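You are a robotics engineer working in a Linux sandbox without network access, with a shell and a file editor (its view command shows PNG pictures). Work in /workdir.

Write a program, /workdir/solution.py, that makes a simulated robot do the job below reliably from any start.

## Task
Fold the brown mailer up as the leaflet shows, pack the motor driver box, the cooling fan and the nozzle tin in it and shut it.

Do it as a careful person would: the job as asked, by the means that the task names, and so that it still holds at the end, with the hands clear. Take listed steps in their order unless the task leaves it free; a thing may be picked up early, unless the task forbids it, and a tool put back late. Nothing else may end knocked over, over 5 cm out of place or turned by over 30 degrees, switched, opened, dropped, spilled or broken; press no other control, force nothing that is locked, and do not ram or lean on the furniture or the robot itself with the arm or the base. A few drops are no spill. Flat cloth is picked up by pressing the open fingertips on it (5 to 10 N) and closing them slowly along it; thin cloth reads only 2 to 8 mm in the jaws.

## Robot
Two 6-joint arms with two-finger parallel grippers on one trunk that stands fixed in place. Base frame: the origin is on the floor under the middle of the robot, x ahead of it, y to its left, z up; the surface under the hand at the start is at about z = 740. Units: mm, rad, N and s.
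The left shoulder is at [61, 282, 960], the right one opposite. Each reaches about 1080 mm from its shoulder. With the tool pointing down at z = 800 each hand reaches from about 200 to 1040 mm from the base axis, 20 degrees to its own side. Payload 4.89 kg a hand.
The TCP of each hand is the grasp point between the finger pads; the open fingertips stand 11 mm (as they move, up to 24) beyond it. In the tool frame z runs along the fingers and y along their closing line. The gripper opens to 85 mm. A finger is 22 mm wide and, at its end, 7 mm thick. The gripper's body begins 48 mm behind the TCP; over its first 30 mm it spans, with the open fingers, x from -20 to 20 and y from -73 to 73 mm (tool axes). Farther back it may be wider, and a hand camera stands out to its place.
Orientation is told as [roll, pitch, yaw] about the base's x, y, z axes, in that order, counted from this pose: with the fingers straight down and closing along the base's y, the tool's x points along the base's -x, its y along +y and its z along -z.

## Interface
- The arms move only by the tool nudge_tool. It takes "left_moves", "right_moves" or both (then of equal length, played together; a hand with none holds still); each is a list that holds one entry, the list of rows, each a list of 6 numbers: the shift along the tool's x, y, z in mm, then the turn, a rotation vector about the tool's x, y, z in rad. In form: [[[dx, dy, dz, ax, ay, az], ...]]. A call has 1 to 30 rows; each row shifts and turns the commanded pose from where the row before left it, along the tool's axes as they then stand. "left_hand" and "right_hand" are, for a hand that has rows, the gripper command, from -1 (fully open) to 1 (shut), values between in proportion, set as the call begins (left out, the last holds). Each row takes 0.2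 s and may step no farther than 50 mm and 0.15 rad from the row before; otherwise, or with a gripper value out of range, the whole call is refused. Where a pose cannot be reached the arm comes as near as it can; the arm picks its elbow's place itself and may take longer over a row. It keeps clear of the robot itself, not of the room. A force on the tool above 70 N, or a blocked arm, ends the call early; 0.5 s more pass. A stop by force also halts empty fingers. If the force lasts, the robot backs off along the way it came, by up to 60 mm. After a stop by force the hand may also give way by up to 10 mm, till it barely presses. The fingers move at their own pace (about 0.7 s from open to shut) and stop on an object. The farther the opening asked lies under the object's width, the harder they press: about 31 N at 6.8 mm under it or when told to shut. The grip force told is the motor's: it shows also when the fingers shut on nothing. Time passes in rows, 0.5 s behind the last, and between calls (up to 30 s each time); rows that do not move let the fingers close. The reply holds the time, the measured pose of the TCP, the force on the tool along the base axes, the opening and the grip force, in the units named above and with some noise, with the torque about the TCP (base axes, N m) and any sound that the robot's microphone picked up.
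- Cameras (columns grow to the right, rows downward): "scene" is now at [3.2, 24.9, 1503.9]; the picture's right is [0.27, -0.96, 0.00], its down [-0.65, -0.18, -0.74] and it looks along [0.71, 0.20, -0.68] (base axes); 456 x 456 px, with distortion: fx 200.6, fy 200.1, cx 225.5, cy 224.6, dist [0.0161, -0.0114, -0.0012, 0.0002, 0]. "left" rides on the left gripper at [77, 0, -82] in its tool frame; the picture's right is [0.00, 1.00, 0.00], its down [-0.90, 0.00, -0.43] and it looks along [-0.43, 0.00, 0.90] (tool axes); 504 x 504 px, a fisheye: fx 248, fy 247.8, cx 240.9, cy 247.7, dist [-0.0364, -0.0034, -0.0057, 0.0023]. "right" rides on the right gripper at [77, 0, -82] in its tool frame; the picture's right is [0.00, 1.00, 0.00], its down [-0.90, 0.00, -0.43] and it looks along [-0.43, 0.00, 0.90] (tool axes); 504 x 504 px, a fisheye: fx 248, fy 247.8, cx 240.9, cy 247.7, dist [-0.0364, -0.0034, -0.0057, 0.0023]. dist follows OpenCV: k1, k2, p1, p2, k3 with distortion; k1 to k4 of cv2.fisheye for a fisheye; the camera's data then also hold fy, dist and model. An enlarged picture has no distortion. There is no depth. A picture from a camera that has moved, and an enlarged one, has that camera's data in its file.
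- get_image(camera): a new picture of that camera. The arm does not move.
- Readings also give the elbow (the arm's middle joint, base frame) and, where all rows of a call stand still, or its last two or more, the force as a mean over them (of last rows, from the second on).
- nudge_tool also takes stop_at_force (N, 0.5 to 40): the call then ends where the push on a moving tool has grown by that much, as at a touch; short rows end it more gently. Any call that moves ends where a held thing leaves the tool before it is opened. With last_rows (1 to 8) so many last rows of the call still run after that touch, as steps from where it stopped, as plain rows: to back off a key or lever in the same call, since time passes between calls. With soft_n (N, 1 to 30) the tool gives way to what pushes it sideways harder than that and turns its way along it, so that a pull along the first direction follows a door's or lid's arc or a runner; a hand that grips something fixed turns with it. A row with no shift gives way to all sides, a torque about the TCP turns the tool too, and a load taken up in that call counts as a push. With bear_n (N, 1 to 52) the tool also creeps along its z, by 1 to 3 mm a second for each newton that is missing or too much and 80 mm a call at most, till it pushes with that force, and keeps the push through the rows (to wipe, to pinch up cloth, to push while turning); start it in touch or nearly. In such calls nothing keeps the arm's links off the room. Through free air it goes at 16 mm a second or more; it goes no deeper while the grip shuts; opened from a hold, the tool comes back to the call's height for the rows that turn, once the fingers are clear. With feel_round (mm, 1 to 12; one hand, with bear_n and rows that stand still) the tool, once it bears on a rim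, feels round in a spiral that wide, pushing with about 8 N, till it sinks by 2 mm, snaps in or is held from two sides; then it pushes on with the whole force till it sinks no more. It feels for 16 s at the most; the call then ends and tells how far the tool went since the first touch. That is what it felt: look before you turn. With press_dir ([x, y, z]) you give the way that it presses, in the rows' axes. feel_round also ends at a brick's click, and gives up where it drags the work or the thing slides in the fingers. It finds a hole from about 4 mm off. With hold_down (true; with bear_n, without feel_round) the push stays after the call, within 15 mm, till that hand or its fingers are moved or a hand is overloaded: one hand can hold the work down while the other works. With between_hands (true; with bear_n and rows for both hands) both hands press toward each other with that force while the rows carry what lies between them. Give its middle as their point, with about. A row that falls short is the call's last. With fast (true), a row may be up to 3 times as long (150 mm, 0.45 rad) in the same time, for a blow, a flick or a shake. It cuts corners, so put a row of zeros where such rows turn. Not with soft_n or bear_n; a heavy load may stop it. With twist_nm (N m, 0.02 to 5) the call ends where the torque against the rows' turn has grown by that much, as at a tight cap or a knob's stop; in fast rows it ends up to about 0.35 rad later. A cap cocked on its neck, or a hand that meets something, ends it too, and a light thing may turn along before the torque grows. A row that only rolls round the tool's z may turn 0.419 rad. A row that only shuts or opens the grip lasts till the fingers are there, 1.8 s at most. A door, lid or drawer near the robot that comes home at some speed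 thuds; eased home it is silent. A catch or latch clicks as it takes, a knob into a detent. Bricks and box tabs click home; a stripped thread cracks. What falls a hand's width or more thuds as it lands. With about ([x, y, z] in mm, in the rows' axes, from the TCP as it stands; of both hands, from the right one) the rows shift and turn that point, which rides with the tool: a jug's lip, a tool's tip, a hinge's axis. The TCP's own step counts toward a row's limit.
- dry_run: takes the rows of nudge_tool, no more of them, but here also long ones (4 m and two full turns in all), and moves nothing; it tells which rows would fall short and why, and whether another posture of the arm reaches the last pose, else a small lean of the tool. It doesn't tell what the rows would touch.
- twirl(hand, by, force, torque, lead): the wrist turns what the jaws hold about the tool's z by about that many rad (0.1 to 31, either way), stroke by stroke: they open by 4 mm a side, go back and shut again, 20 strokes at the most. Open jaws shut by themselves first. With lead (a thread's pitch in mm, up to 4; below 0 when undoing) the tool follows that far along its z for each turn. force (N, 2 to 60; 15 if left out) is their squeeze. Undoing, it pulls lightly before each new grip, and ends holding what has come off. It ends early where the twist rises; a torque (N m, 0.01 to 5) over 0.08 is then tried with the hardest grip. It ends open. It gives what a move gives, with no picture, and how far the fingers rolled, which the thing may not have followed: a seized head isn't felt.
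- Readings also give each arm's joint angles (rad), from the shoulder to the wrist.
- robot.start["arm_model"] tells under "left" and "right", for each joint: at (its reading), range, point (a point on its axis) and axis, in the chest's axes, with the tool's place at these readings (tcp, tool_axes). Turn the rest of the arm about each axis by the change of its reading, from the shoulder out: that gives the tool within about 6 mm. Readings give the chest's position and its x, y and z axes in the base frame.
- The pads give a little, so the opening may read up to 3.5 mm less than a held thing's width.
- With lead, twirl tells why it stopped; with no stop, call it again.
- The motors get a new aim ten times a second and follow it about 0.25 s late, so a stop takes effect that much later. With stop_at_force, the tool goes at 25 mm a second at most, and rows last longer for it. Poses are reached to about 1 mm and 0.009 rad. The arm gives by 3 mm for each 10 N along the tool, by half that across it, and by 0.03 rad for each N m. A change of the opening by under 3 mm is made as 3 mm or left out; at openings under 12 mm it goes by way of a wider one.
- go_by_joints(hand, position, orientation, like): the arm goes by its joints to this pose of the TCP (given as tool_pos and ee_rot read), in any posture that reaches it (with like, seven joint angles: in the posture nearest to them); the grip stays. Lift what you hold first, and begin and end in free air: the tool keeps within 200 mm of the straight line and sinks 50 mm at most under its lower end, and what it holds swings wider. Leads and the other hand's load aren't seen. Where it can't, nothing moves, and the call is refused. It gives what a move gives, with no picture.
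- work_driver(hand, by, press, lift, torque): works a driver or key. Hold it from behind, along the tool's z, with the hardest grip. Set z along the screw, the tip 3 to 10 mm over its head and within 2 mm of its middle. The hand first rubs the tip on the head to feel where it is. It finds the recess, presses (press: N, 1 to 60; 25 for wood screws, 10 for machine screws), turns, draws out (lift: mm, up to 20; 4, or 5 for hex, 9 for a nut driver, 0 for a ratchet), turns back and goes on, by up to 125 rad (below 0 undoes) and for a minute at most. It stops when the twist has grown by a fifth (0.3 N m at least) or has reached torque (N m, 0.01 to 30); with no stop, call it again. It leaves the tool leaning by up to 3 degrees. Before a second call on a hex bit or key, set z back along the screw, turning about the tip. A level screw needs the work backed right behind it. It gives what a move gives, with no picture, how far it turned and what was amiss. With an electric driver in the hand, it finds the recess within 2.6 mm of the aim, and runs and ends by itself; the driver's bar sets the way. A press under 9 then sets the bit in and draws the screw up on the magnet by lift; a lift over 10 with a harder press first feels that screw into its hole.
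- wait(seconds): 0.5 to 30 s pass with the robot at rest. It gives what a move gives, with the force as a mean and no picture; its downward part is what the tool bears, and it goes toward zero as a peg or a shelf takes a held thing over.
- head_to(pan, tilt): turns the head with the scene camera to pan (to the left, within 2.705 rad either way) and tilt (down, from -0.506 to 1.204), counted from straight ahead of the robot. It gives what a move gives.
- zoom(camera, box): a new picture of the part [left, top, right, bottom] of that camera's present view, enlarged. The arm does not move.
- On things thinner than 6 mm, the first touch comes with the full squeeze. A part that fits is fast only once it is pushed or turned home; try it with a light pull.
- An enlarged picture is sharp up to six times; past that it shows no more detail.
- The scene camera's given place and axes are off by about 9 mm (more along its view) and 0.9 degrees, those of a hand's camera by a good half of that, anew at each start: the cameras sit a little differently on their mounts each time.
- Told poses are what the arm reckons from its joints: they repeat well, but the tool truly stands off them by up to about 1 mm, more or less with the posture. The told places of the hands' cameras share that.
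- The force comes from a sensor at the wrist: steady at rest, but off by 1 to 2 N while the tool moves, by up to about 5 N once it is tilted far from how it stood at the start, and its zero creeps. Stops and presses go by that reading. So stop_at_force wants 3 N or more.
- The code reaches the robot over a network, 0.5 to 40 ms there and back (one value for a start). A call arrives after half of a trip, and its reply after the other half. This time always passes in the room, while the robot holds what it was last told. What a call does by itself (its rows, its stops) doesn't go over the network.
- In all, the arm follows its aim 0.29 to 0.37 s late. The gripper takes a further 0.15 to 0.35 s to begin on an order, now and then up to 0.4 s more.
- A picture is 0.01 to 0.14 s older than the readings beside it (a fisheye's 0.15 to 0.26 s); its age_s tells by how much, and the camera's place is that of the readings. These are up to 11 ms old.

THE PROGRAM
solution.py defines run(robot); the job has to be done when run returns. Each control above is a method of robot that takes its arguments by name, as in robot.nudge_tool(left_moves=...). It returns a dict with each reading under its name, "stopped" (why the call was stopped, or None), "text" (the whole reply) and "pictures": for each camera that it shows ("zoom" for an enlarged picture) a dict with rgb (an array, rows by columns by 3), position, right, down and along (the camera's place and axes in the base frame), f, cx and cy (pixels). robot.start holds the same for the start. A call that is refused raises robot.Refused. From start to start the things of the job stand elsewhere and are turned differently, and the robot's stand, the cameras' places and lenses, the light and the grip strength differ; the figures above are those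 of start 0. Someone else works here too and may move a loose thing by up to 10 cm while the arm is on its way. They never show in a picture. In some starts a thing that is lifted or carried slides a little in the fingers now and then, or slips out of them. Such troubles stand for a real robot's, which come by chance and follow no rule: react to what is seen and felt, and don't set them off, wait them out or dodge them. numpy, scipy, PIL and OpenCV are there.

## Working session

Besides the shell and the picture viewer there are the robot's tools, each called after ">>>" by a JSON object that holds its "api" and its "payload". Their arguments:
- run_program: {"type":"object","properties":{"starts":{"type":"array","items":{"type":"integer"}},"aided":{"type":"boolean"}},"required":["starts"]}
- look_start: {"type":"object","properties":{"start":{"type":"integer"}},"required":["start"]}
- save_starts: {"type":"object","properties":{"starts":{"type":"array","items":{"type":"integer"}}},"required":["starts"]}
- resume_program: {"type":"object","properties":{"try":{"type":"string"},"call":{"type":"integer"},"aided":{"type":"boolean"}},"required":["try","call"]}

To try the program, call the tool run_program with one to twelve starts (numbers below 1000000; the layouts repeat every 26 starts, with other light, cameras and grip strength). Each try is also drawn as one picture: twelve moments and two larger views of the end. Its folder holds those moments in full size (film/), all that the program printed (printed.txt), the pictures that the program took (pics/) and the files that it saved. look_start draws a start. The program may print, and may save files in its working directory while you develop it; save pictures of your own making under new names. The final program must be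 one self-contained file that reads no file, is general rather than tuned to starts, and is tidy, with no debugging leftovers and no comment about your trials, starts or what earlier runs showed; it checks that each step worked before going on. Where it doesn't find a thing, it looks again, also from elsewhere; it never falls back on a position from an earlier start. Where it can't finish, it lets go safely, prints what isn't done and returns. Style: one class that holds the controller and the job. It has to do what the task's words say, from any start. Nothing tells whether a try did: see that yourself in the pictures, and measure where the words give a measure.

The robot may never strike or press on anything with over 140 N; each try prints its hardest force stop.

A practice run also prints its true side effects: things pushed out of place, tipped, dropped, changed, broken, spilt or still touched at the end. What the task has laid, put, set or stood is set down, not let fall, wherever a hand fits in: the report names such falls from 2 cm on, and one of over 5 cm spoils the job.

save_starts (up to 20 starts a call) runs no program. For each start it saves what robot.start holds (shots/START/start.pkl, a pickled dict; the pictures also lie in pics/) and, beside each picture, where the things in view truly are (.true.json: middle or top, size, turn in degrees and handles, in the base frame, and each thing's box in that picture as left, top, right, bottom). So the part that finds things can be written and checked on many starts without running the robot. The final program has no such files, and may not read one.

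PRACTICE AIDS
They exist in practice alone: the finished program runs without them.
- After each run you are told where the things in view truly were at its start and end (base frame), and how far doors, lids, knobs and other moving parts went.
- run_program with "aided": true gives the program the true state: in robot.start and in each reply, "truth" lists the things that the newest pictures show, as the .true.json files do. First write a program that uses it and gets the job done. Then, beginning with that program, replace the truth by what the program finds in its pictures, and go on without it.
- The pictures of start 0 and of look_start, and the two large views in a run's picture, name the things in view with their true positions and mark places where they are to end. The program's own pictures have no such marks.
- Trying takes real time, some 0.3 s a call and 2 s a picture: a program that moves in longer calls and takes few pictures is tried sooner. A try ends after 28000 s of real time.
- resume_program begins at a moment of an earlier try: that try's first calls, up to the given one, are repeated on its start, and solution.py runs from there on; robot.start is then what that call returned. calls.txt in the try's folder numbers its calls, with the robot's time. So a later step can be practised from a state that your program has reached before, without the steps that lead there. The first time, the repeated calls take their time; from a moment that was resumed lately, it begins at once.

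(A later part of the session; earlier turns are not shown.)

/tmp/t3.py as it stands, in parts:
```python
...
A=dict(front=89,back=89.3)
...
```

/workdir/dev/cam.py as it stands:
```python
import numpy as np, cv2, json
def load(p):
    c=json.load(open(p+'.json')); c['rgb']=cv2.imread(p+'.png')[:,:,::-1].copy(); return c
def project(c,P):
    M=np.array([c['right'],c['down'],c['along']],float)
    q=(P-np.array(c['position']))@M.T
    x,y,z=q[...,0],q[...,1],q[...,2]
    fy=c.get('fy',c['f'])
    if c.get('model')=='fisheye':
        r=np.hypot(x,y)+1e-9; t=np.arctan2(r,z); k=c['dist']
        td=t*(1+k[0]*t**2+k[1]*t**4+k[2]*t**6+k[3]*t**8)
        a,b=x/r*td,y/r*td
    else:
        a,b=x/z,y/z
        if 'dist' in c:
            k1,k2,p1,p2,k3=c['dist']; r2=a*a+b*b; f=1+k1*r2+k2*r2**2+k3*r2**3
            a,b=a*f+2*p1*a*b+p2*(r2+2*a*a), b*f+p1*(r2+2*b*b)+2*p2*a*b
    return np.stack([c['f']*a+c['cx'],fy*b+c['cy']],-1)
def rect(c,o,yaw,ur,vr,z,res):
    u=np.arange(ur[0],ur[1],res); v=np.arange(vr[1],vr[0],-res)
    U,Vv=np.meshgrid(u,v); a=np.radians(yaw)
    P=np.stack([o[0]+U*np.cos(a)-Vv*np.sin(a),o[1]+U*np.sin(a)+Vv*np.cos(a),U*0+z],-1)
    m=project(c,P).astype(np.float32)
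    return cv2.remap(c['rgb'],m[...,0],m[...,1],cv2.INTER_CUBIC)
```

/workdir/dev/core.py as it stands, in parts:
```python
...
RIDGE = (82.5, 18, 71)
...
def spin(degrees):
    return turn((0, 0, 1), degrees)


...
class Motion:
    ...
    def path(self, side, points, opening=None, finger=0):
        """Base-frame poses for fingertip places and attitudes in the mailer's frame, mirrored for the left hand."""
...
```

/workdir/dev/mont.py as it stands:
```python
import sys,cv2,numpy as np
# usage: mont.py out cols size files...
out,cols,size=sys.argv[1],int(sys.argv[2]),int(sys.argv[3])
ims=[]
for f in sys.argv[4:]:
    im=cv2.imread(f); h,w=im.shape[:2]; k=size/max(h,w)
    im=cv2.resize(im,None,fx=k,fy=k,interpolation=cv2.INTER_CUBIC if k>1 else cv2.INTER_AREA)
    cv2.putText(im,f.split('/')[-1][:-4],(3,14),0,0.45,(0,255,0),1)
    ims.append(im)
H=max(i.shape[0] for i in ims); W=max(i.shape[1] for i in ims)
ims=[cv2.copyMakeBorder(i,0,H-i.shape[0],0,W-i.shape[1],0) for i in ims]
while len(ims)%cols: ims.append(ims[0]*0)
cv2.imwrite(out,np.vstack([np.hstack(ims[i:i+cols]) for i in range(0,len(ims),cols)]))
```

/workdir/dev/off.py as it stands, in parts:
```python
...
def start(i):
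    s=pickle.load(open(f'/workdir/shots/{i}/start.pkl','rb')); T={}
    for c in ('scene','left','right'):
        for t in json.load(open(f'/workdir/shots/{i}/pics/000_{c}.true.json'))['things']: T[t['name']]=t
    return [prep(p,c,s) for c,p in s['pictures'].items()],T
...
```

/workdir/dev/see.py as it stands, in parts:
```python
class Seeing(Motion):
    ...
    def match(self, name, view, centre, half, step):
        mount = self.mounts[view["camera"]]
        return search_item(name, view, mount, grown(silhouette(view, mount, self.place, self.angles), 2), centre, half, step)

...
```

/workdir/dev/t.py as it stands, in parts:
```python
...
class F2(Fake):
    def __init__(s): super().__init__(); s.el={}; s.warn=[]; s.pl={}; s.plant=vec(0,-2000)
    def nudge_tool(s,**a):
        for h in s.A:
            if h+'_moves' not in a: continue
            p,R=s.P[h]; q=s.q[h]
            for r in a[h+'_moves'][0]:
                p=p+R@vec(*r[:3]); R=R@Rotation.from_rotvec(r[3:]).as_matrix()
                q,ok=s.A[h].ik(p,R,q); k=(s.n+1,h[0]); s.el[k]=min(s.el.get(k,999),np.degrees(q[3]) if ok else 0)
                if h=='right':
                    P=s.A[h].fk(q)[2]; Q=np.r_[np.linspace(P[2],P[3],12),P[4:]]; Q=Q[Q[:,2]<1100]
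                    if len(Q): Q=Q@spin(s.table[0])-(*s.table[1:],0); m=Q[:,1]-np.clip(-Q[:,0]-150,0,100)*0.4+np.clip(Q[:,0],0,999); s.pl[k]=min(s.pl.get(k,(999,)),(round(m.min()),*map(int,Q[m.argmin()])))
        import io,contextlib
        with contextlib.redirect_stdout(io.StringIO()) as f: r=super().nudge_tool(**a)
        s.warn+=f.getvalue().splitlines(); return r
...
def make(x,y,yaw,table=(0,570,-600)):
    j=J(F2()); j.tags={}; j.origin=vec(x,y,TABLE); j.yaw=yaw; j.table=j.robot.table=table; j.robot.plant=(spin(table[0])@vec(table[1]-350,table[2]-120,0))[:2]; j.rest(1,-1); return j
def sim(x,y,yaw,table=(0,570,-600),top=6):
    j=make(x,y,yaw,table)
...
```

View /tmp/m.png

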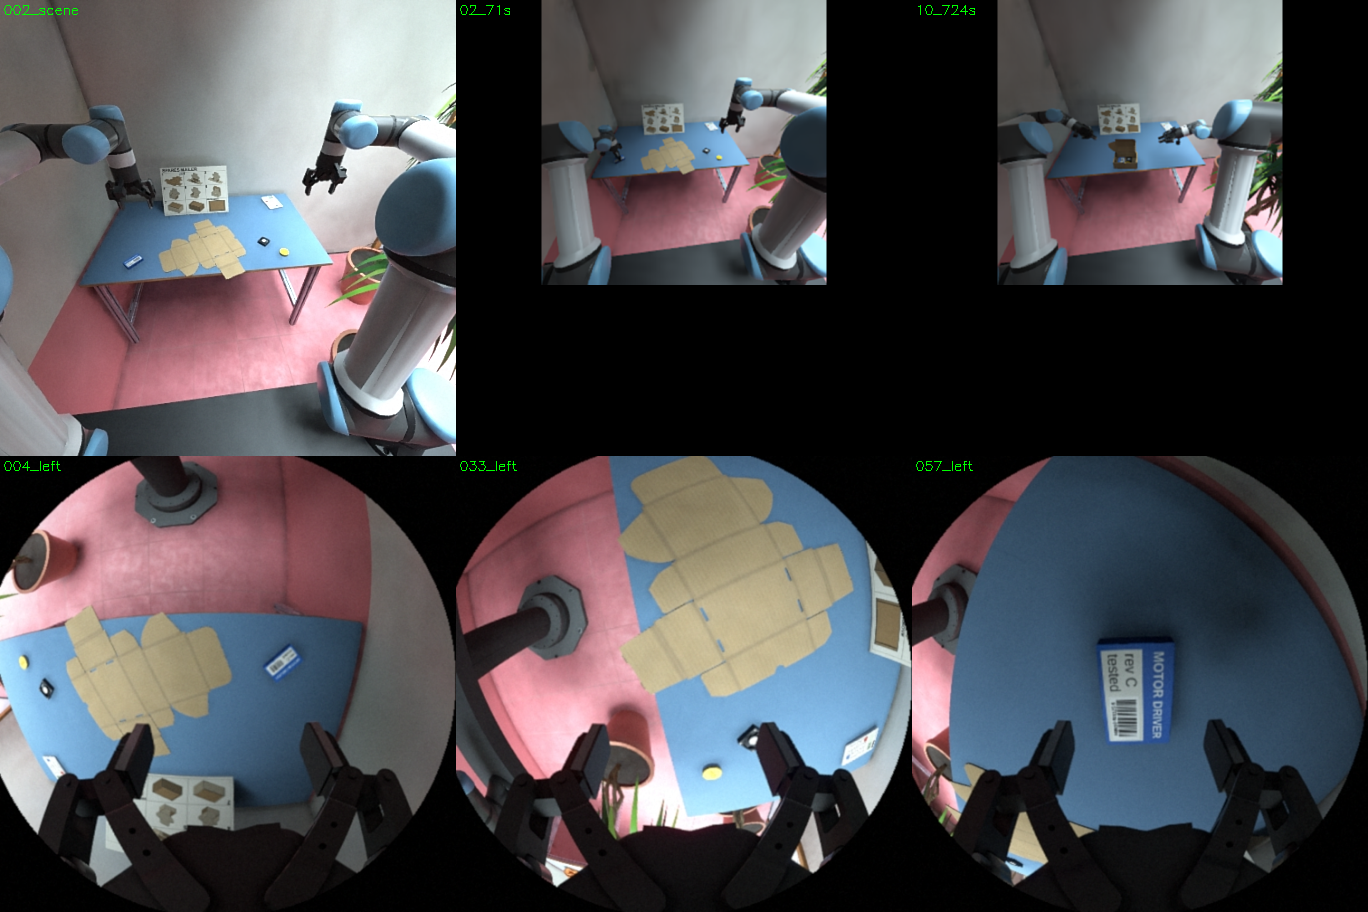

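```bash
cd /workdir && cat > /tmp/w.py <<'E'
import sys; sys.path.insert(0,'dev')
from cam import *
import numpy as np
c=load('runs/050_start68/pics/002_scene')
def back(px,py,z):
    from scipy.optimize import least_squares
    r=least_squares(lambda x: project(c,np.r_[x,z])-(px,py),[700,0]); return r.x.round()
print('table corners',[back(*p,740) for p in ((82,284),(124,196),(331,263),(288,195))])
print('floor-wall',[back(*p,0) for p in ((76,289),(60,312),(45,340),(33,362))])
print('back wall',[back(*p,0) for p in ((335,252),(360,247))])
E
python3 /tmp/w.py
python3 - <<'E'
import pickle,glob
for f in sorted(glob.glob('/workdir/runs/0[45][80]_*/locs.pkl')):
    L=pickle.load(open(f,'rb')); n=int(f.split('start')[1].split('/')[0]); print(n,n%26,L[-1]['state']['table'],L[-1]['est'].round(), end=' | ')
E
python3 -c "
import pickle,numpy as np
m=pickle.load(open('/workdir/shots/0/start.pkl','rb'))['arm_model']['left']
for k in m: print(k,np.round(m[k],2).tolist())"
```

```text
table corners [array([625., 576.]), array([1424.,  618.]), array([ 627., -604.]), array([1311., -628.])]
floor-wall [array([1167., 1166.]), array([ 961., 1192.]), array([ 751., 1187.]), array([ 614., 1187.])]
back wall [array([ 1356., -1292.]), array([ 1399., -1594.])]
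41 15 (np.float64(0.0), np.float64(625.0), np.float64(-465.0)) [707.  86. -99.] | 52 0 (np.float64(0.0), np.float64(570.0), np.float64(-460.0)) [697.  86. -97.] | 53 1 (np.float64(0.0), np.float64(625.0), np.float64(-610.0)) [ 717.    5. -100.] | 54 2 (np.float64(0.0), np.float64(575.0), np.float64(-565.0)) [698.  19. -98.] | 56 4 (np.float64(0.0), np.float64(575.0), np.float64(-515.0)) [702.  30. -97.] | 58 6 (np.float64(0.0), np.float64(620.0), np.float64(-610.0)) [707.   8. -98.] | 61 9 (np.float64(0.0), np.float64(575.0), np.float64(-510.0)) [699.  39. -98.] | 68 16 (np.float64(0.0), np.float64(625.0), np.float64(-610.0)) [818. -39.  20.] | 71 19 (np.float64(0.0), np.float64(575.0), np.float64(-565.0)) [ 698.   14. -100.] | 74 22 (np.float64(0.0), np.float64(625.0), np.float64(-610.0)) [ 715.   19. -101.] | 29 3 (np.float64(0.0), np.float64(570.0), np.float64(-470.0)) [697.  80. -98.] | 31 5 (np.float64(0.0), np.float64(625.0), np.float64(-560.0)) [710.  16. -97.] | 33 7 (np.float64(0.0), np.float64(575.0), np.float64(-560.0)) [ 696.   19. -100.] | 34 8 (np.float64(0.0), np.float64(625.0), np.float64(-615.0)) [711.   5. -97.] | 36 10 (np.float64(0.0), np.float64(570.0), np.float64(-565.0)) [699.  16. -95.] | 37 11 (np.float64(0.0), np.float64(625.0), np.float64(-615.0)) [ 717.   -2. -100.] | 38 12 (np.float64(0.0), np.float64(575.0), np.float64(-565.0)) [700.   6. -99.] | 40 14 (np.float64(0.0), np.float64(625.0), np.float64(-610.0)) [ 712.   20. -100.] | 43 17 (np.float64(0.0), np.float64(625.0), np.float64(-615.0)) [709.  20. -98.] | 53 1 (np.float64(0.0), np.float64(625.0), np.float64(-610.0)) [709.  10. -98.] | 61 9 (np.float64(0.0), np.float64(575.0), np.float64(-510.0)) [696.  37. -99.] | 68 16 (np.float64(0.0), np.float64(625.0), np.float64(-610.0)) [705.  19.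 -97.] | at [-0.01, 0.25, 0.0, 1.57, 1.82, 1.57, -0.01]
range [[-2.97, 2.97], [-1.66, 1.95], [0.0, 0.0], [0.03, 2.86], [-1.15, 4.76], [-2.97, 2.97], [-3.05, 3.05]]
point [[60.0, 420.0, 0.0], [61.0, 282.0, 0.0], [61.0, 282.0, 0.0], [164.6, 413.7, 411.9], [544.8, 416.4, 316.5], [545.7, 289.4, 316.5], [645.7, 290.0, 216.5]]
axis [[0.0, 0.0, -1.0], [-0.01, 1.0, 0.0], [0.0, 0.0, 0.0], [-0.01, 1.0, 0.0], [0.01, -1.0, 0.0], [1.0, 0.01, -0.0], [0.0, 0.0, 1.0]]Traceback (most recent call last):
  File "<string>", line 4, in <module>
    for k in m: print(k,np.round(m[k],2).tolist())
                        ~~~~~~~~^^^^^^^^
    return _wrapfunc(a, 'round', decimals=decimals, out=out)
    return _wrapit(obj, method, *args, **kwds)
    result = getattr(arr, method)(*args, **kwds)
numpy._core._exceptions._UFuncOutputCastingError: Cannot cast ufunc 'multiply' output from dtype('float64') to dtype('bool') with casting rule 'same_kind'
```

```bash
cd /workdir && cat >> /tmp/w.py <<'E'
print('dark line',[back(*p,0) for p in ((131,345),(124,372),(118,400))])
E
python3 /tmp/w.py | tail -1; python3 dev/mont.py /tmp/m.png 4 340 runs/050_start{68,53,34,37,40,43,31,29}/pics/002_scene.png
```

```text
dark line [array([658., 577.]), array([500., 580.]), array([362., 575.])]
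```

View /tmp/m.png

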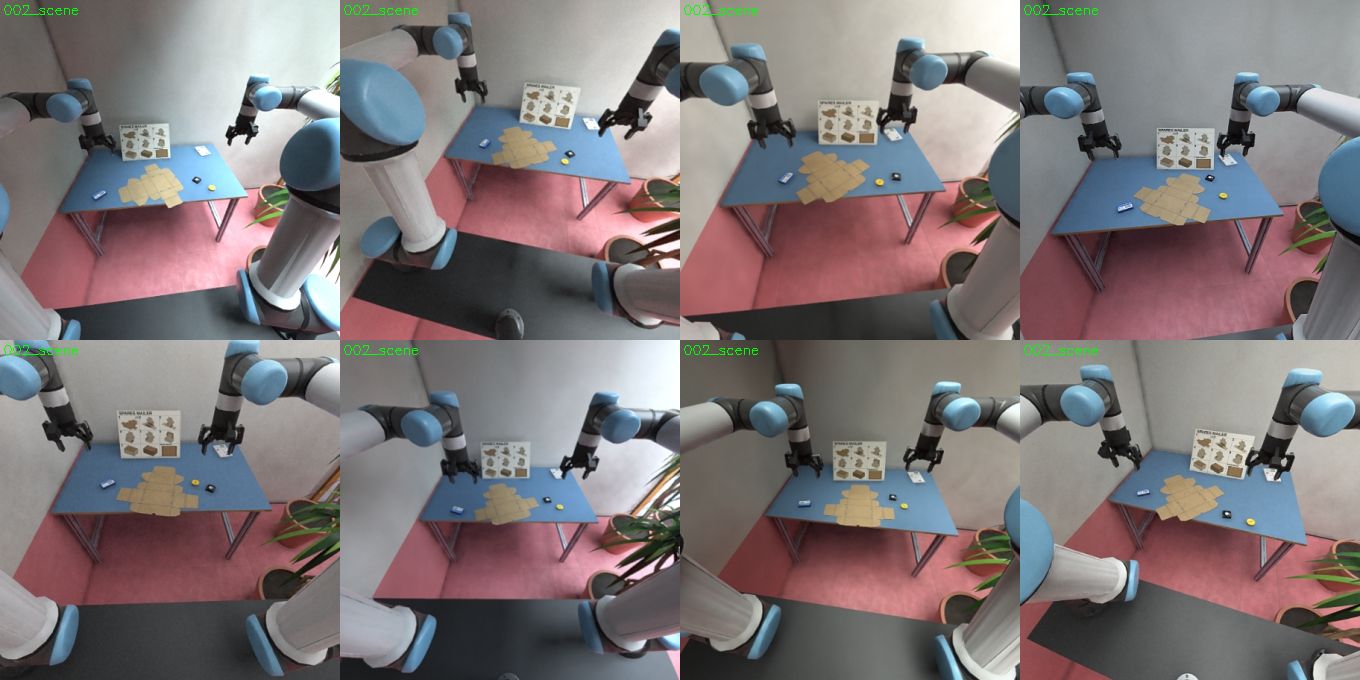

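```bash
cd /workdir
python3 - <<'E'
import re
s=open('dev/t.py').read()
s=s.replace("s.el={}; s.warn=[]; s.pl={}","s.el={}; s.warn=[]; s.pl={}; s.wl={}")
s=s.replace("""                if h=='right':""","""                if h=='left':
                    P=s.A[h].fk(q)[2][2:]; Q=P@spin(s.table[0]); m=s.table[2]+1200-Q[:,1]; s.wl[k]=min(s.wl.get(k,(999,)),(round(m.min()),int(m.argmin())))
                if h=='right':""")
s=s.replace("""    return j
exec""","""    print('   wall',[(f'{k[0]}:{nxt(k[0])}',v) for k,v in sorted(j.robot.wl.items(),key=lambda t:t[1])[:top+3]])
    return j
exec""")
open('dev/t.py','w').write(s)
E
python3 dev/t.py "
T=(0,625,-610)
j=make(818,-38,20,T)
for spot in ((783,435),(760,420),(736,377)):
  for hd in (-10,-46):
    j.robot.wl={}; j.move({'left':[j.grip_pose(DRIVER,vec(*spot),hd,0,24)]}); j.robot.wl={}; j.move({'left':[j.grip_pose(DRIVER,vec(*spot),hd,0,0)]}); print(spot,hd,j.robot.wl)
sim(705,19,-97,T); sim(712,20,-100,T);sim(709,20,-98,T)"
```

```text
(783, 435) -10 {(4, 'l'): (51, 1)}
(783, 435) -46 {(6, 'l'): (51, 1)}
(760, 420) -10 {(8, 'l'): (65, 1)}
(760, 420) -46 {(10, 'l'): (65, 1)}
(736, 377) -10 {(12, 'l'): (101, 1)}
(736, 377) -46 {(14, 'l'): (101, 1)}
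(705, 19, -97) [('r14:pinched', 24), ('r26:held', 28), ('r23:pressed', 32), ('r15:pinched', 38), ('r16:pinched', 38), ('r24:pressed', 40)] 1 ['call 129 right bad0 jump0.22 low91 sinw2']
   plant [('144:held', (-35, 108, 1027)), ('147:held', (-42, 111, 1024)), ('60:curled', (-89, 117, 948)), ('61:curl rest', (-86, 122, 940)), ('142:wing 140', (-49, 123, 1019)), ('21:pressed', (-21, 124, 1083)), ('45:front ear', (-255, 169, 997)), ('26:held', (3, 125, 1059)), ('62:rolled', (-83, 131, 934))]
   wall [('146:held', (47, 1)), ('152:wing bent', (56, 1)), ('96:curled', (58, 1)), ('161:tuck 113', (62, 1)), ('97:curl rest', (63, 1)), ('162:tuck 113', (65, 1)), ('98:rolled', (72, 1)), ('159:wing 140', (74, 1)), ('120:held', (80, 1))]
(712, 20, -100) [('l84:back ear', 28), ('r14:pinched', 34), ('l162:tuck 113', 34), ('r26:held', 35), ('r23:pressed', 38), ('l85:back ear', 40)] 2 ['call 84 left bad0 jump0.37 low123 sinw2 ', 'call 129 right bad0 jump0.21 low91 sinw2']
   plant [('144:held', (-50, 110, 1017)), ('147:held', (-57, 113, 1014)), ('21:pressed', (-3, 114, 1075)), ('60:curled', (-188, 135, 1097)), ('26:held', (-10, 120, 1064)), ('142:wing 140', (-63, 125, 1008)), ('61:curl rest', (-183, 139, 1087)), ('33:edge', (-19, 127, 1079)), ('62:rolled', (-178, 145, 1082))]
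   wall [('146:held', (52, 1)), ('96:curled', (58, 1)), ('152:wing bent', (62, 1)), ('97:curl rest', (63, 1)), ('161:tuck 113', (66, 1)), ('162:tuck 113', (69, 1)), ('98:rolled', (72, 1)), ('81:front ear', (75, 1)), ('159:wing 140', (76, 1))]
(709, 20, -98) [('r14:pinched', 26), ('r26:held', 29), ('r23:pressed', 33), ('l84:back ear', 37), ('r15:pinched', 39), ('r16:pinched', 39)] 2 ['call 84 left bad0 jump0.32 low123 sinw2 ', 'call 129 right bad0 jump0.22 low91 sinw2']
   plant [('144:held', (-38, 109, 1023)), ('147:held', (-45, 112, 1021)), ('60:curled', (-92, 118, 951)), ('21:pressed', (-15, 122, 1038)), ('61:curl rest', (-89, 124, 936)), ('142:wing 140', (-52, 124, 1015)), ('26:held', (0, 124, 1060)), ('33:edge', (-8, 130, 1076)), ('45:front ear', (-254, 172, 995))]
   wall [('146:held', (47, 1)), ('96:curled', (57, 1)), ('152:wing bent', (57, 1)), ('97:curl rest', (62, 1)), ('161:tuck 113', (63, 1)), ('162:tuck 113', (66, 1)), ('98:rolled', (71, 1)), ('159:wing 140', (74, 1)), ('81:front ear', (79, 1))]
```

```bash
cd /workdir && python3 dev/t.py "
T=(0,625,-610)
for p in ((703,-10,-98),(703,-10,-95),(703,-25,-95),(713,-20,-98),(713,-10,-93),(713,0,-96)): sim(*p,T,top=4)" | grep -v plant | cut -c1-230
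```

```text
(703, -10, -98) [('r14:pinched', 29), ('r26:held', 33), ('r23:pressed', 37), ('l84:back ear', 39)] 3 ['call 84 left bad0 jump0.31 low123 sinw2 ', 'call 129 right bad0 jump0.21 low91 sinw2']
   wall [('146:held', (74, 1)), ('96:curled', (83, 1)), ('152:wing bent', (84, 1)), ('97:curl rest', (88, 1)), ('161:tuck 113', (89, 1)), ('162:tuck 113', (92, 1)), ('98:rolled', (97, 1))]
(703, -10, -95) [('r14:pinched', 9), ('r26:held', 22), ('r23:pressed', 26), ('r15:pinched', 32)] 4 ['call 14 right bad0 jump0.35 low102 sinw2', 'call 129 right bad0 jump0.22 low91 sinw2']
   wall [('146:held', (69, 1)), ('152:wing bent', (78, 1)), ('96:curled', (82, 1)), ('161:tuck 113', (86, 1)), ('97:curl rest', (87, 1)), ('162:tuck 113', (88, 1)), ('98:rolled', (96, 1))]
(703, -25, -95) [('r14:pinched', 8), ('r26:held', 22), ('r23:pressed', 27), ('r15:pinched', 32)] 4 ['call 14 right bad0 jump0.36 low102 sinw2', 'call 129 right bad0 jump0.22 low91 sinw2']
   wall [('146:held', (82, 1)), ('152:wing bent', (91, 1)), ('96:curled', (94, 1)), ('161:tuck 113', (99, 1)), ('97:curl rest', (100, 1)), ('162:tuck 113', (101, 1)), ('98:rolled', (109, 1))]
(713, -20, -98) [('r14:pinched', 22), ('r26:held', 28), ('r23:pressed', 32), ('l84:back ear', 34)] 3 ['call 84 left bad0 jump0.33 low123 sinw2 ', 'call 129 right bad0 jump0.22 low91 sinw2']
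   wall [('146:held', (83, 1)), ('96:curled', (91, 1)), ('152:wing bent', (92, 1)), ('97:curl rest', (97, 1)), ('161:tuck 113', (98, 1)), ('162:tuck 113', (101, 1)), ('98:rolled', (106, 1))]
(713, -10, -93) [('r14:pinched', 0), ('r23:pressed', 0), ('r26:held', 0), ('r15:pinched', 16)] 6 ['call 14 right bad5 jump0.35 low-1 sinw2 ', 'call 23 right bad1 jump0.20 low110 sinw2']
   wall [('146:held', (65, 1)), ('152:wing bent', (75, 1)), ('96:curled', (81, 1)), ('161:tuck 113', (83, 1)), ('162:tuck 113', (86, 1)), ('97:curl rest', (87, 1)), ('98:rolled', (96, 1))]
(713, 0, -96) [('r14:pinched', 6), ('r26:held', 18), ('r23:pressed', 24), ('r15:pinched', 31)] 3 ['call 14 right bad0 jump0.36 low102 sinw2', 'call 129 right bad0 jump0.22 low91 sinw2']
   wall [('146:held', (61, 1)), ('152:wing bent', (71, 1)), ('96:curled', (73, 1)), ('161:tuck 113', (78, 1)), ('97:curl rest', (79, 1)), ('162:tuck 113', (81, 1)), ('98:rolled', (88, 1))]
```

```bash
cd /workdir && for s in 61 36 37 43 38; do echo == $s; grep -n -B5 -A12 '^trouble' runs/050_start$s/locs.txt | grep -v '^[0-9]*.loc' | cut -c1-150; done; cat runs/050_start36/printed.txt | tail -5
```

```text
== 61
115-in tray nozzle tin 0.19 at [ 67.1 -35.2] #393 t540 err[287.5 214. ] -39 z748
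116-STEP pack the nozzle tin #394 t544 off[-0.4  0.1 -0.1] 
117-nozzle tin 0.96 #399 t550 err[-0.7 -0.3] -39 z748
118-nozzle tin 0.95 #402 t553 err[-0.7 -0.3] -39 z748
120:trouble #411 t561 off[-0.3 -0.1  0.2] 
123-in tray motor driver box 0.89 at [-39.1   4.1] #429 t575 err[-0.5  0.8] 0 z751
124-in tray cooling fan 0.88 at [23.  27.8] #429 t575 err[-1.4 -0.4] 3 z751
125-in tray nozzle tin 0.19 at [ 66.8 -33.2] #429 t575 err[256.8 175.9] -40 z748
126-nozzle tin 0.97 #434 t585 err[-0.5 -0.1] -40 z748
127-nozzle tin 0.95 #437 t587 err[-0.5 -0.1] -40 z748
130-set 5.6 #454 t607 tip[ 17.7 -23.3  15.3] F[ 0.5 -0.4  1.6] w45/43 off[-0.3  0.5 -0. ] 
131-opened nozzle tin #456 t610 tip[ 18.9 -23.4  35.6] F[ 0.8 -0.1  0.9] w50/0 err[-2.6 -0.5] -25 z751
== 36
102-in tray nozzle tin 0.47 at [61.2 11.3] #351 t513 err[288.5  29.8] -19 z748
103-STEP pack the cooling fan #352 t518 off[-0.9 -0.6 -0.3] 
104-cooling fan 0.80 #357 t525 err[0.3 0.4] 2 z748
105-cooling fan 0.82 #360 t528 err[1.2 1.5] 2 z748
107:trouble #369 t537 off[-1.  -1.3  0.1] 
110-in tray motor driver box 0.87 at [-38.4   2.1] #387 t551 err[-0.6 -0.6] 1 z751
111-in tray cooling fan 0.33 at [-62.4  20.7] #387 t551 err[316.4  14.8] -32 z748
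112-in tray nozzle tin 0.52 at [60.5 -1.8] #387 t551 err[289.5  42.2] -19 z748
113-cooling fan 0.78 #392 t561 err[0.9 0.2] 4 z748
114-cooling fan 0.77 #395 t564 err[1.9 0.3] 4 z748
117-set 6.9 #412 t584 tip[21.2 28.8 18. ] F[-0.2  0.3  2.1] w50/19 off[-0.4 -1.1 -0.3] 
118-opened cooling fan #414 t587 tip[21.  27.  36.6] F[-1.7  0.5  0.3] w55/0 err[-0.2  1. ] -1 z751
--
122-in tray nozzle tin 0.52 at [ 59.2 -19.1] #421 t591 err[291.   58.9] -19 z748
123-STEP pack the nozzle tin #422 t596 off[-0.4 -1.6 -0.3] 
124-nozzle tin 0.97 #427 t603 err[ 0.  -0.9] -19 z748
125-nozzle tin 0.95 #430 t606 err[ 0.  -0.9] -19 z748
127:trouble #439 t615 off[-0.9 -1.3 -0.1] 
130-in tray motor driver box 0.84 at [-39.4   2.1] #457 t627 err[ 0.5 -0.8] -1 z751
131-in tray cooling fan 0.90 at [22.3 28.4] #457 t627 err[-0.5 -0.9] 3 z751
132-in tray nozzle tin 0.50 at [ 60.1 -18.1] #457 t627 err[116.9  11. ] -32 z748
133-nozzle tin 0.97 #462 t636 err[-1.1 -0.3] -32 z748
134-nozzle tin 0.95 #465 t639 err[-1.1 -0.3] -32 z748
137-set 5.7 #482 t658 tip[ 19.  -22.6  15.4] F[-0.2  0.3  2.4] w45/20 off[-0.3 -1.  -0.3] 
138-opened nozzle tin #484 t662 tip[ 18.4 -24.   35.9] F[-0.1  0.1  0.5] w50/0 err[0.9 0.6] -28 z751
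== 37
95-STEP pack the motor driver box #328 t463 off[ 0.3 -1.1 -0.1] 
96-motor driver box 0.88 #335 t474 err[ 0. -0.] -1 z748
97-motor driver box 0.87 #338 t478 err[ 0.2 -1. ] -1 z748
99:trouble #347 t488 off[ 0.5  0.3 -0.2] 
102-in tray motor driver box 0.02 at [ 47.9 -16.1] #365 t505 err[-230.7   15.4] 0 z748
103-in tray cooling fan 0.04 at [21.6  4.2] #365 t505 err[363.6 207. ] -1 z748
104-in tray nozzle tin 0.11 at [65.3 37. ] #365 t505 err[294.8  31. ] -3 z748
105-motor driver box 0.87 #370 t514 err[ 0.1 -0.1] 1 z748
106-motor driver box 0.85 #373 t518 err[ 0.1 -0.1] 1 z748
107-motor driver box 0.87 #376 t522 err[1.1 0.1] 1 z748
108-motor driver box 0.88 #379 t526 err[1.1 0.1] 1 z748
111-set 1.3 #396 t546 tip[13.7  4.2  9.2] F[ 1.2 -0.4  0.5] w49/42 off[ 0.4 -0.  -0.1] 
== 43
95-in tray nozzle tin 0.56 at [59.9 -2.9] #321 t479 err[320.8  95.8] -16 z748
96-STEP pack the cooling fan #322 t483 off[0.5 0.6 0.3] 
97-cooling fan 0.78 #327 t490 err[1.3 1.4] 3 z748
98-cooling fan 0.81 #330 t492 err[1.3 1.4] 3 z748
100:trouble #339 t501 off[-0.1  0.5  0.5] 
103-in tray motor driver box 0.86 at [-39.7   2.7] #357 t515 err[0.6 1. ] -1 z751
104-in tray cooling fan 0.41 at [-15.5  10. ] #357 t515 err[271.8  62. ] -7 z748
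105-in tray nozzle tin 0.61 at [59.5  0. ] #357 t515 err[321.3  91.9] -16 z748
106-cooling fan 0.80 #362 t525 err[1.2 1.7] -1 z748
107-cooling fan 0.82 #365 t528 err[1.2 1.7] 5 z748
110-set 6.7 #382 t546 tip[21.2 28.2 17.8] F[-0.3 -0.3  1.4] w52/24 off[0.  0.7 0.1] 
111-opened cooling fan #384 t549 tip[20.9 27.5 36.5] F[ 0.1 -0.3 -0.9] w55/0 err[-0.   1.1] -0 z751
== 38
6-set -1.2 #50 t73 tip[377.5   4.2   4.6] F[0.1 0.5 0.8] w49/40 off[-0.6  0.5  0.4] 
7-parked motor driver box #53 t77 err[ 0.2 -0.4] 0 z748
8-STEP set the cooling fan aside #53 t77 off[-0.6  0.5  0.4] 
9-cooling fan 0.82 #57 t85 err[-0.2  1.6] 7 z748
10-cooling fan 0.83 #60 t88 err[-0.2  1.6] 7 z748
11:trouble #63 t92 off[-0.7  0.5  0.4] 
13-cooling fan 0.83 #80 t119 err[-0.9  1.6] 0 z748
14-cooling fan 0.83 #83 t122 err[-0.9  1.6] 6 z748
15-set 0.5 #90 t132 tip[260.4 111.3   5.6] F[-0.1 -0.1  0.8] w52/38 off[-1.3  0.4  0.3] 
16-parked cooling fan #93 t137 err[-0.2  1.6] 5 z748
17-STEP set the nozzle tin aside #93 t137 off[-1.3  0.4  0.3] 
18-nozzle tin 0.94 #97 t141 err[-0.6  0.6] -23 z748
19-nozzle tin 0.90 #100 t144 err[-0.6  0.6] -23 z748
20-set 0.4 #107 t156 tip[322.8  25.    5.8] F[-0.4 -0.   0.9] w45/40 off[-1.3  0.4  0.3] 
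21-parked nozzle tin #110 t160 err[-1.   0.4] -38 z748
22-STEP slide the blank within reach #110 t160 off[-1.3  0.4  0.4] 
Trying again, because stopped in row 8 (right hand): the held thing left the tool; the commanded pose is now the measured one.
trouble #369 t537 off[-1.  -1.3  0.1]
Trying again, because stopped in row 8 (right hand): the held thing left the tool; the commanded pose is now the measured one.
trouble #439 t615 off[-0.9 -1.3 -0.1]
The mailer is folded, packed and shut.
```

```bash
cd /workdir && python3 - <<'E'
import glob,re,numpy as np
for f in sorted(glob.glob('runs/050_*/locs.txt')):
    out=[]; side=1
    for l in open(f):
        if l.startswith('STEP roll and lock the left'): side=-1; out.append('|')
        m=re.match(r'(28|50|locked) #\d+ t\d+ tip\[(.*?)\] F\[(.*?)\].*off\[(.*?)\](.*)',l)
        if m:
            t=np.array(m[2].split(),float); o=np.array(m[4].split(),float)
            out.append(f'{m[1][:2]}:{t[0]-side*o[0]:.1f}/{t[2]:.0f}')
    print(f[9:16],' '.join(out))
E
grep -h -E '^(miss|side pinched)' runs/050_start{53,34,68,38}/locs.txt | cut -c1-130
```

```text
start29 28:81.0/74 50:80.2/72 lo:80.0/71 | 28:80.9/72 50:80.4/71 lo:80.3/70
start31 28:80.5/74 50:79.7/72 lo:79.5/71 | 28:81.2/71 50:80.9/70 lo:80.5/70
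start33 28:80.4/73 50:79.2/71 lo:79.0/70 | 28:80.9/72 50:80.7/71 lo:80.4/71
start34 28:80.6/74 50:79.6/72 lo:79.3/71 | 28:81.2/72 50:80.6/71 lo:80.4/71
start36 28:80.5/74 50:79.6/72 lo:79.4/71 | 28:80.9/72 50:80.5/71 lo:80.6/71
start37 28:82.3/74 50:81.0/72 lo:80.8/71 | 28:80.7/72 50:80.7/71 lo:80.5/71
start38 28:81.3/74 50:80.9/73 lo:80.4/72 | 28:81.9/73 50:81.4/71 lo:81.1/71
start40 28:81.0/73 50:80.0/71 lo:79.8/70 | 28:80.8/71 50:80.5/70 lo:80.1/70
start43 28:80.9/74 50:80.0/72 lo:79.6/71 | 28:81.4/72 50:81.1/71 lo:80.8/71
start53 28:79.9/73 50:78.4/70 lo:77.8/69 | 28:81.1/72 50:80.7/71 lo:80.5/71
start61 28:80.7/74 50:80.0/72 lo:79.7/71 | 28:79.7/71 50:79.6/70 lo:79.3/70
start68 28:81.4/74 50:80.2/72 lo:80.3/71 | 28:80.0/71 50:79.5/71 lo:79.1/71
side pinched #251 t347 tip[85.4 27.9 20.9] F[ 1.1 -0.2  1.8] w9/38 off[-0.2 -0.8 -0.1] tilt1 ri=124 rt=55
miss [-0.1 -0.4  0. ] #256 t349 off[-0.3 -0.6 -0. ] tilt1 ri=123 rt=57
side pinched #341 t483 tip[85.3 26.7 20.1] F[-0.6  1.1  1.6] w9/40 off[ 0.1 -0.6 -0.2] lfe=90 li=124 lt=55
miss [0.1 0.6 0. ] #346 t486 off[ 0.1 -1.4  0.3] li=122 lt=58
side pinched #219 t320 tip[85.6 26.9 20.6] F[-0.6 -0.5  0.2] w9/33 off[ 0.5 -0.5  0.1] ri=122 ro=90 rt=57
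miss [0.1 0.7 0. ] #224 t322 off[-0.3 -0.5  0.2] 
side pinched #280 t417 tip[85.3 27.5 20.2] F[1.1 0.9 2.5] w9/39 off[ 0.   0.4 -0.1] back=88 li=122 lo=90 lt=57
miss [0.1 0.4 0. ] #285 t420 off[0.3 0.7 0.2] 
side pinched #239 t354 tip[85.1 26.9 20. ] F[-0.  -0.4 -0.7] w9/32 off[-0.1 -2.3  0.1] ri=123 ro=90 rt=57
miss [0.  0.3 0. ] #244 t356 off[-0.2 -1.2  0.4] 
side pinched #299 t450 tip[85.1 26.2 21.4] F[ 0.9 -0.7  4.8] w9/33 off[ 0.2 -1.4  0.1] li=110
miss [0.  0.4 0. ] #304 t453 off[-0.3 -0.3  0.2] 
side pinched #274 t384 tip[85.8 26.3 21.3] F[-0.7  0.4 -0.2] w9/32 off[ 0.2 -2.3  0.2] rfe=90 ri=123 ro=90 rt=56
miss [-0.  -0.1  0. ] #279 t387 off[-0.1 -1.4  0.4] 
side pinched #334 t479 tip[86.1 26.  19.4] F[ 0.6 -0.3  1.9] w9/39 off[-1.2 -1.8 -0.4] li=123 lt=56
miss [0.1 0.5 0. ] #339 t482 off[0.1 0.3 0.7] li=122 lt=58
```

```bash
cd /workdir && python3 - <<'E'
import glob,re,numpy as np
for f in sorted(glob.glob('runs/0[45][780]_*/locs.txt')):
    out=[]; run=[]; last=None
    for l in open(f):
        m=re.search(r'off\[(.*?)\]',l)
        if m and not l.startswith(('dragged','STEP find')):
            o=np.array(m[1].split(),float)
            if np.abs(o).max()>6: out.append(l[:22]+str(o))
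        m=re.match(r'(motor driver box|cooling fan|nozzle tin) 0\.\d+ #(\d+)',l)
        if m: run.append((m[1][:5],int(m[2])))
        else:
            if len(run)>2: out.append(f'{run[0]}x{len(run)}')
            run=[]
    print(f[5:16],' '.join(out)[:250])
E
```

```text
047_start28 trouble #327 t492 off[[60.1  0.3  2. ] rolled #356 t538 tip[8[ 3.1  7.1 -3.9] side pinched #361 t546[19.  11.2 -0.7] trouble #366 t549 off[[21.7 22.3  1.5] rolled #395 t599 tip[8[ 3.1  6.5 -3.9] side pinched #400 t608[18.7 10.8 -0.7] miss -8.9 #405 t
047_start30 trouble #300 t461 off[[55.3  1.2  1.5] rolled #329 t507 tip[7[-10.9  13.4  -6. ] side pinched #334 t517[ 50.4  11.7 -10.8] trouble #334 t517 off[[ 50.4  11.7 -10.8]
047_start33 
047_start41 ('nozzl', 74)x4
048_start41 
048_start52 
048_start53 
048_start54 
048_start56 
048_start58 ('motor', 356)x4
048_start61 
048_start68 
048_start71 
048_start74 ('motor', 305)x4
050_start29 
050_start31 ('nozzl', 74)x4
050_start33 
050_start34 ('cooli', 342)x4 wing 140 #493 t687 tip[-1.8  8.4  5.5]
050_start36 
050_start37 ('motor', 370)x4
050_start38 wing 140 #541 t743 tip[-2.9  9.4  7.3]
050_start40 ('nozzl', 57)x4
050_start43 
050_start53 
050_start61 ('nozzl', 74)x4
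050_start68 ('motor', 40)x4
```

```bash
cd /workdir && for s in 34 38; do sed -n '/^STEP fold the right wing/,$p' runs/050_start$s/locs.txt | cut -c1-140; echo; done; grep -h 'wing 140' runs/050_*/locs.txt | cut -c20-140
```

```text
STEP fold the right wing #476 t655 off[ 0.  -0.1 -0.1] back=90 tuck=55
loc #482 n489 err[-0.2 -0.7 -0.1] lid=-1(+4) rw=17(+1)
wing bent #485 t675 tip[ 61.9  26.7 132.2] F[ 2.8 -0.5  0.2] w7/0 off[-1.  -0.8 -0.3] lt=93 rw=116 tuck=47
loc #492 n353 err[-0.2  0.5 -0. ] rw=55(-0)
wing 140 #493 t687 tip[ 45.1  47.8 128.9] F[3.  1.3 1. ] w36/1 off[-1.8  8.4  5.5] li=88 lid=6 rw=137
wing flat #494 t689 tip[ 44.6  54.5 129.7] F[ 4.2 -1.1  2.8] w8/42 off[-2.   0.4  0.4] rw=172
loc #499 n320 err[-0.1  0.3  0.6] rw=95(-7)
STEP fold the left wing #499 t693 off[-0.1  0.3  0.6] rw=95
loc #506 n475 err[-0.1  0.7  0.4] 
held #510 t708 tip[ 84.  -10.4  74.4] F[ 0.7 -0.7 31.7] w0/33 off[-0.1  0.7  0.4] 
loc #514 n404 err[-0.3  0.5  0.6] 
loc #518 n413 err[-0.2  0.5  0.6] lw=0(-0) lid=-0(+3)
wing bent #522 t725 tip[ 60.8  26.1 132.3] F[5.  1.7 2.2] w3/19 off[-0.4  0.5  0.6] lw=119 tuck=45
loc #529 n390 err[0.2 0.1 0.2] lw=55(+1)
wing 140 #530 t737 tip[ 42.6  46.9 128.9] F[ 2.6 -1.   0.8] w36/0 off[0.3 0.1 0.3] tilt1 lw=140 lid=-3
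wing flat #531 t739 tip[ 42.2  54.4 129.2] F[ 0.5 -0.5  1.2] w8/42 off[0.3 0.1 0.3] tilt1 lw=172
loc #536 n367 err[-0.1  0.6  0.5] lw=94(+2)
STEP shut the lid #536 t743 off[-0.1  0.6  0.5] lw=94 lid=-3
tuck 113 #541 t760 tip[ -0.3 -14.  107.9] F[ 0.3 -1.9  3.1] w57/2 off[-0.1  0.6  0.5] lt=91 lid=46 tuck=110
lid 66 #542 t762 tip[ -0.4 -19.3  88.5] F[ 0.7 -0.6  4.8] w58/3 off[-0.1  0.6  0.5] lid=61
lid 90 #544 t766 tip[  0.1 -31.6  75.8] F[0.5 0.5 2.7] w56/0 off[-0.1  0.6  0.5] lid=87 tuck=92
lid pressed #547 t771 tip[ -0.8 -39.6  68.1] F[ 1.8 -0.2 11.4] w0/32 off[-0.4  0.5  0.6] lid=92 tuck=88
loc #555 n537 err[-0.2  0.9  0.1] lid=92(-2)
loc #559 n531 err[-0.2  0.9  0.1] tuck=88(+2)

STEP fold the right wing #524 t712 off[0.6 0.3 0.6] tuck=56
loc #530 n366 err[0.5 0.1 0.5] rw=16(+2) lid=-0(+0)
wing bent #533 t730 tip[ 61.8  31.5 133.7] F[ 1.3  0.1 -0.6] w7/0 off[0.6 0.6 0.6] lid=-2 rw=116 tuck=46
loc #540 n255 err[-0.2 -0.5  0. ] rw=58(+1)
wing 140 #541 t743 tip[ 44.9  53.3 128.6] F[1.  2.9 0.8] w36/1 off[-2.9  9.4  7.3] lt=92 lid=6 rw=138
wing flat #542 t745 tip[ 45.6  58.7 129.2] F[2.  1.2 2.2] w7/41 off[-4.2 -0.5  0.7] lid=-2 rw=172
loc #547 n277 err[ 0.2 -0.1  0.2] rw=95(-7)
STEP fold the left wing #547 t749 off[ 0.2 -0.1  0.2] li=88 rw=95
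loc #554 n349 err[ 0.5  0.4 -0.1] 
held #558 t763 tip[84.9 -9.1 75.4] F[-1.9  2.4 32.7] w0/33 off[0.2 0.3 0.1] 
loc #562 n311 err[0.1 0.1 0.4] 
loc #566 n309 err[0.3 0.2 0.1] lid=-1(+1) lw=-0(+0)
wing bent #570 t781 tip[ 60.4  29.6 134. ] F[ 1.8  0.8 -0.8] w6/0 off[ 0.1  0.4 -0. ] tilt1 lw=115
loc #577 n335 err[0.4 0.1 0.1] lw=57(+4)
wing 140 #578 t793 tip[ 44.   50.7 129.2] F[ 1.1 -3.3 -1.3] w36/0 off[0.3 0.  0.1] tilt1 lw=143
wing flat #579 t795 tip[ 43.7  57.5 129.1] F[-0.5 -4.7 -1.5] w8/40 off[0.3 0.  0.1] lw=172
loc #584 n313 err[0.3 0.2 0.1] lw=94(+2)
STEP shut the lid #584 t799 off[0.3 0.2 0.1] lw=94 lid=-4
tuck 113 #589 t816 tip[ -0.4 -12.8 108.9] F[-0.6 -1.9  1.8] w57/1 off[0.3 0.1 0.1] lid=44 tuck=112
lid 66 #590 t818 tip[ -0.3 -17.9  89.2] F[-0.1 -2.2  5.4] w58/3 off[0.3 0.1 0.1] lid=59
lid 90 #592 t822 tip[ -0.  -32.   75.9] F[-0.6 -0.5  2.9] w56/0 off[0.3 0.1 0.1] lid=87 tuck=92
lid pressed #595 t828 tip[ -0.8 -39.5  68.4] F[-2.4 -0.5 10.2] w0/31 off[0.3 0.1 0.1] lid=92 tuck=88
loc #603 n393 err[-0.4  1.2  0.5] lid=92(-2)
loc #607 n409 err[-0.4  1.1  0.6] tuck=88(+2)

tip[ 45.1  51.5 129.2] F[ 0.7 -1.4 -2.8] w37/0 off[ 0.2  0.5 -0.3] tilt1 lid=-3 rw=142
tip[ 43.2  51.  128.7] F[ 1.8 -0.8  0.9] w36/0 off[-0.2 -0.5 -0.3] lw=145
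tip[ 44.  51. 130.] F[ 2.3 -0.8  1.7] w36/1 off[ 0.8 -1.2 -0.1] tilt1 lid=-4 rw=143
tip[ 44.7  50.4 128.9] F[ 0.9 -0.1  2.2] w36/0 off[ 0.8 -1.5 -0.1] tilt1 lw=143
tip[ 44.2  51.  128.9] F[ 3.  -0.5 -0.7] w36/0 off[0.9 0.1 0.1] tilt2 lid=-4 rw=141
tip[ 43.9  51.3 130. ] F[ 2.2 -1.5  1. ] w36/0 off[-0.1  0.1  0.1] tilt1 lw=141 lid=-4
tip[ 45.1  47.8 128.9] F[3.  1.3 1. ] w36/1 off[-1.8  8.4  5.5] li=88 lid=6 rw=137
tip[ 42.6  46.9 128.9] F[ 2.6 -1.   0.8] w36/0 off[0.3 0.1 0.3] tilt1 lw=140 lid=-3
tip[ 46.1  46.9 128.5] F[ 5.4 -0.8  2.2] w36/1 off[-1.5 -0.2 -0.2] lid=-2 rw=138
tip[ 44.3  49.  128.4] F[-1.7 -4.3 -5.2] w37/1 off[-1.3 -1.  -0.2] tilt1 lw=142 lid=-4
tip[ 43.9  52.3 129.7] F[0.3 1.8 1.2] w36/0 off[ 0.2 -0.6  0.1] tilt1 lid=-4 rw=144
tip[ 43.7  50.5 128.7] F[1.6 1.5 3. ] w36/1 off[-0.  -1.9  0.1] tilt1 lw=144 lid=-3
tip[ 44.9  53.3 128.6] F[1.  2.9 0.8] w36/1 off[-2.9  9.4  7.3] lt=92 lid=6 rw=138
tip[ 44.   50.7 129.2] F[ 1.1 -3.3 -1.3] w36/0 off[0.3 0.  0.1] tilt1 lw=143
tip[ 45.2  51.6 129.7] F[ 2.9 -0.3  0. ] w36/1 off[-0.4 -0.2 -0.3] tilt1 lid=-3 rw=142
tip[ 43.5  50.7 129.4] F[ 4.9 -1.3  0.5] w37/0 off[-0.1 -0.8 -0. ] tilt1 lw=143
tip[ 44.8  48.  128. ] F[ 0.7  0.4 -1. ] w36/1 off[-0.   0.3  0.3] tilt1 rw=141
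tip[ 44.6  48.9 128.5] F[-0.3 -0.8 -1.7] w37/1 off[0.1 0.1 0.1] tilt1 lw=142 lid=-2
tip[ 44.6  51.8 128.7] F[ 2.6 -2.4  3.2] w36/0 off[-0.1 -0.2 -0.1] tilt1 rw=144
tip[ 43.8  50.2 128.2] F[1.2 0.3 1.2] w36/0 off[-0.2 -1.5 -0. ] tilt1 lw=145
tip[ 43.8  49.7 128.8] F[ 0.9 -1.4  1.1] w36/0 off[-0.7  0.6 -0.1] tilt1 rw=142
tip[ 44.1  51.1 128.1] F[ 2.4  0.  -1.7] w36/1 off[-0.3  0.6 -0.1] tilt1 lw=143
tip[ 44.7  50.4 129.3] F[-3.2  1.9  0.6] w36/1 off[ 0.6 -0.2  0. ] lid=-4 rw=142
tip[ 44.3  53.8 129.9] F[ 2.8 -1.1 -1.9] w36/0 off[ 0.2 -0.9 -0. ] tilt1 lw=144
```

```bash
cd /workdir
ls shots/13 shots/13/pics; python3 - <<'E'
import json,glob
for f in glob.glob('/workdir/shots/13/**/*scene.true.json',recursive=True):
    for t in json.load(open(f)) if isinstance(json.load(open(f)),list) else json.load(open(f))['things']:
        if 'mailer ' not in t['name']: print(t['name'],t.get('centre'),t.get('yaw'))
E
python3 dev/mont.py /tmp/m.png 3 456 shots/13/pics/000_{scene,left,right}.png
```

```text
shots/13:
pics
start.pkl

shots/13/pics:
000_left.json
000_left.png
000_left.true.json
000_right.json
000_right.png
000_right.true.json
000_scene.json
000_scene.png
000_scene.true.json
brown mailer [582.0, 508.0, 741.0] -56.0
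motor driver box [333.0, 689.0, 748.0] -7.0
cooling fan [798.0, 209.0, 748.0] -82.0
nozzle tin [639.0, 251.0, 748.0] -65.0
```

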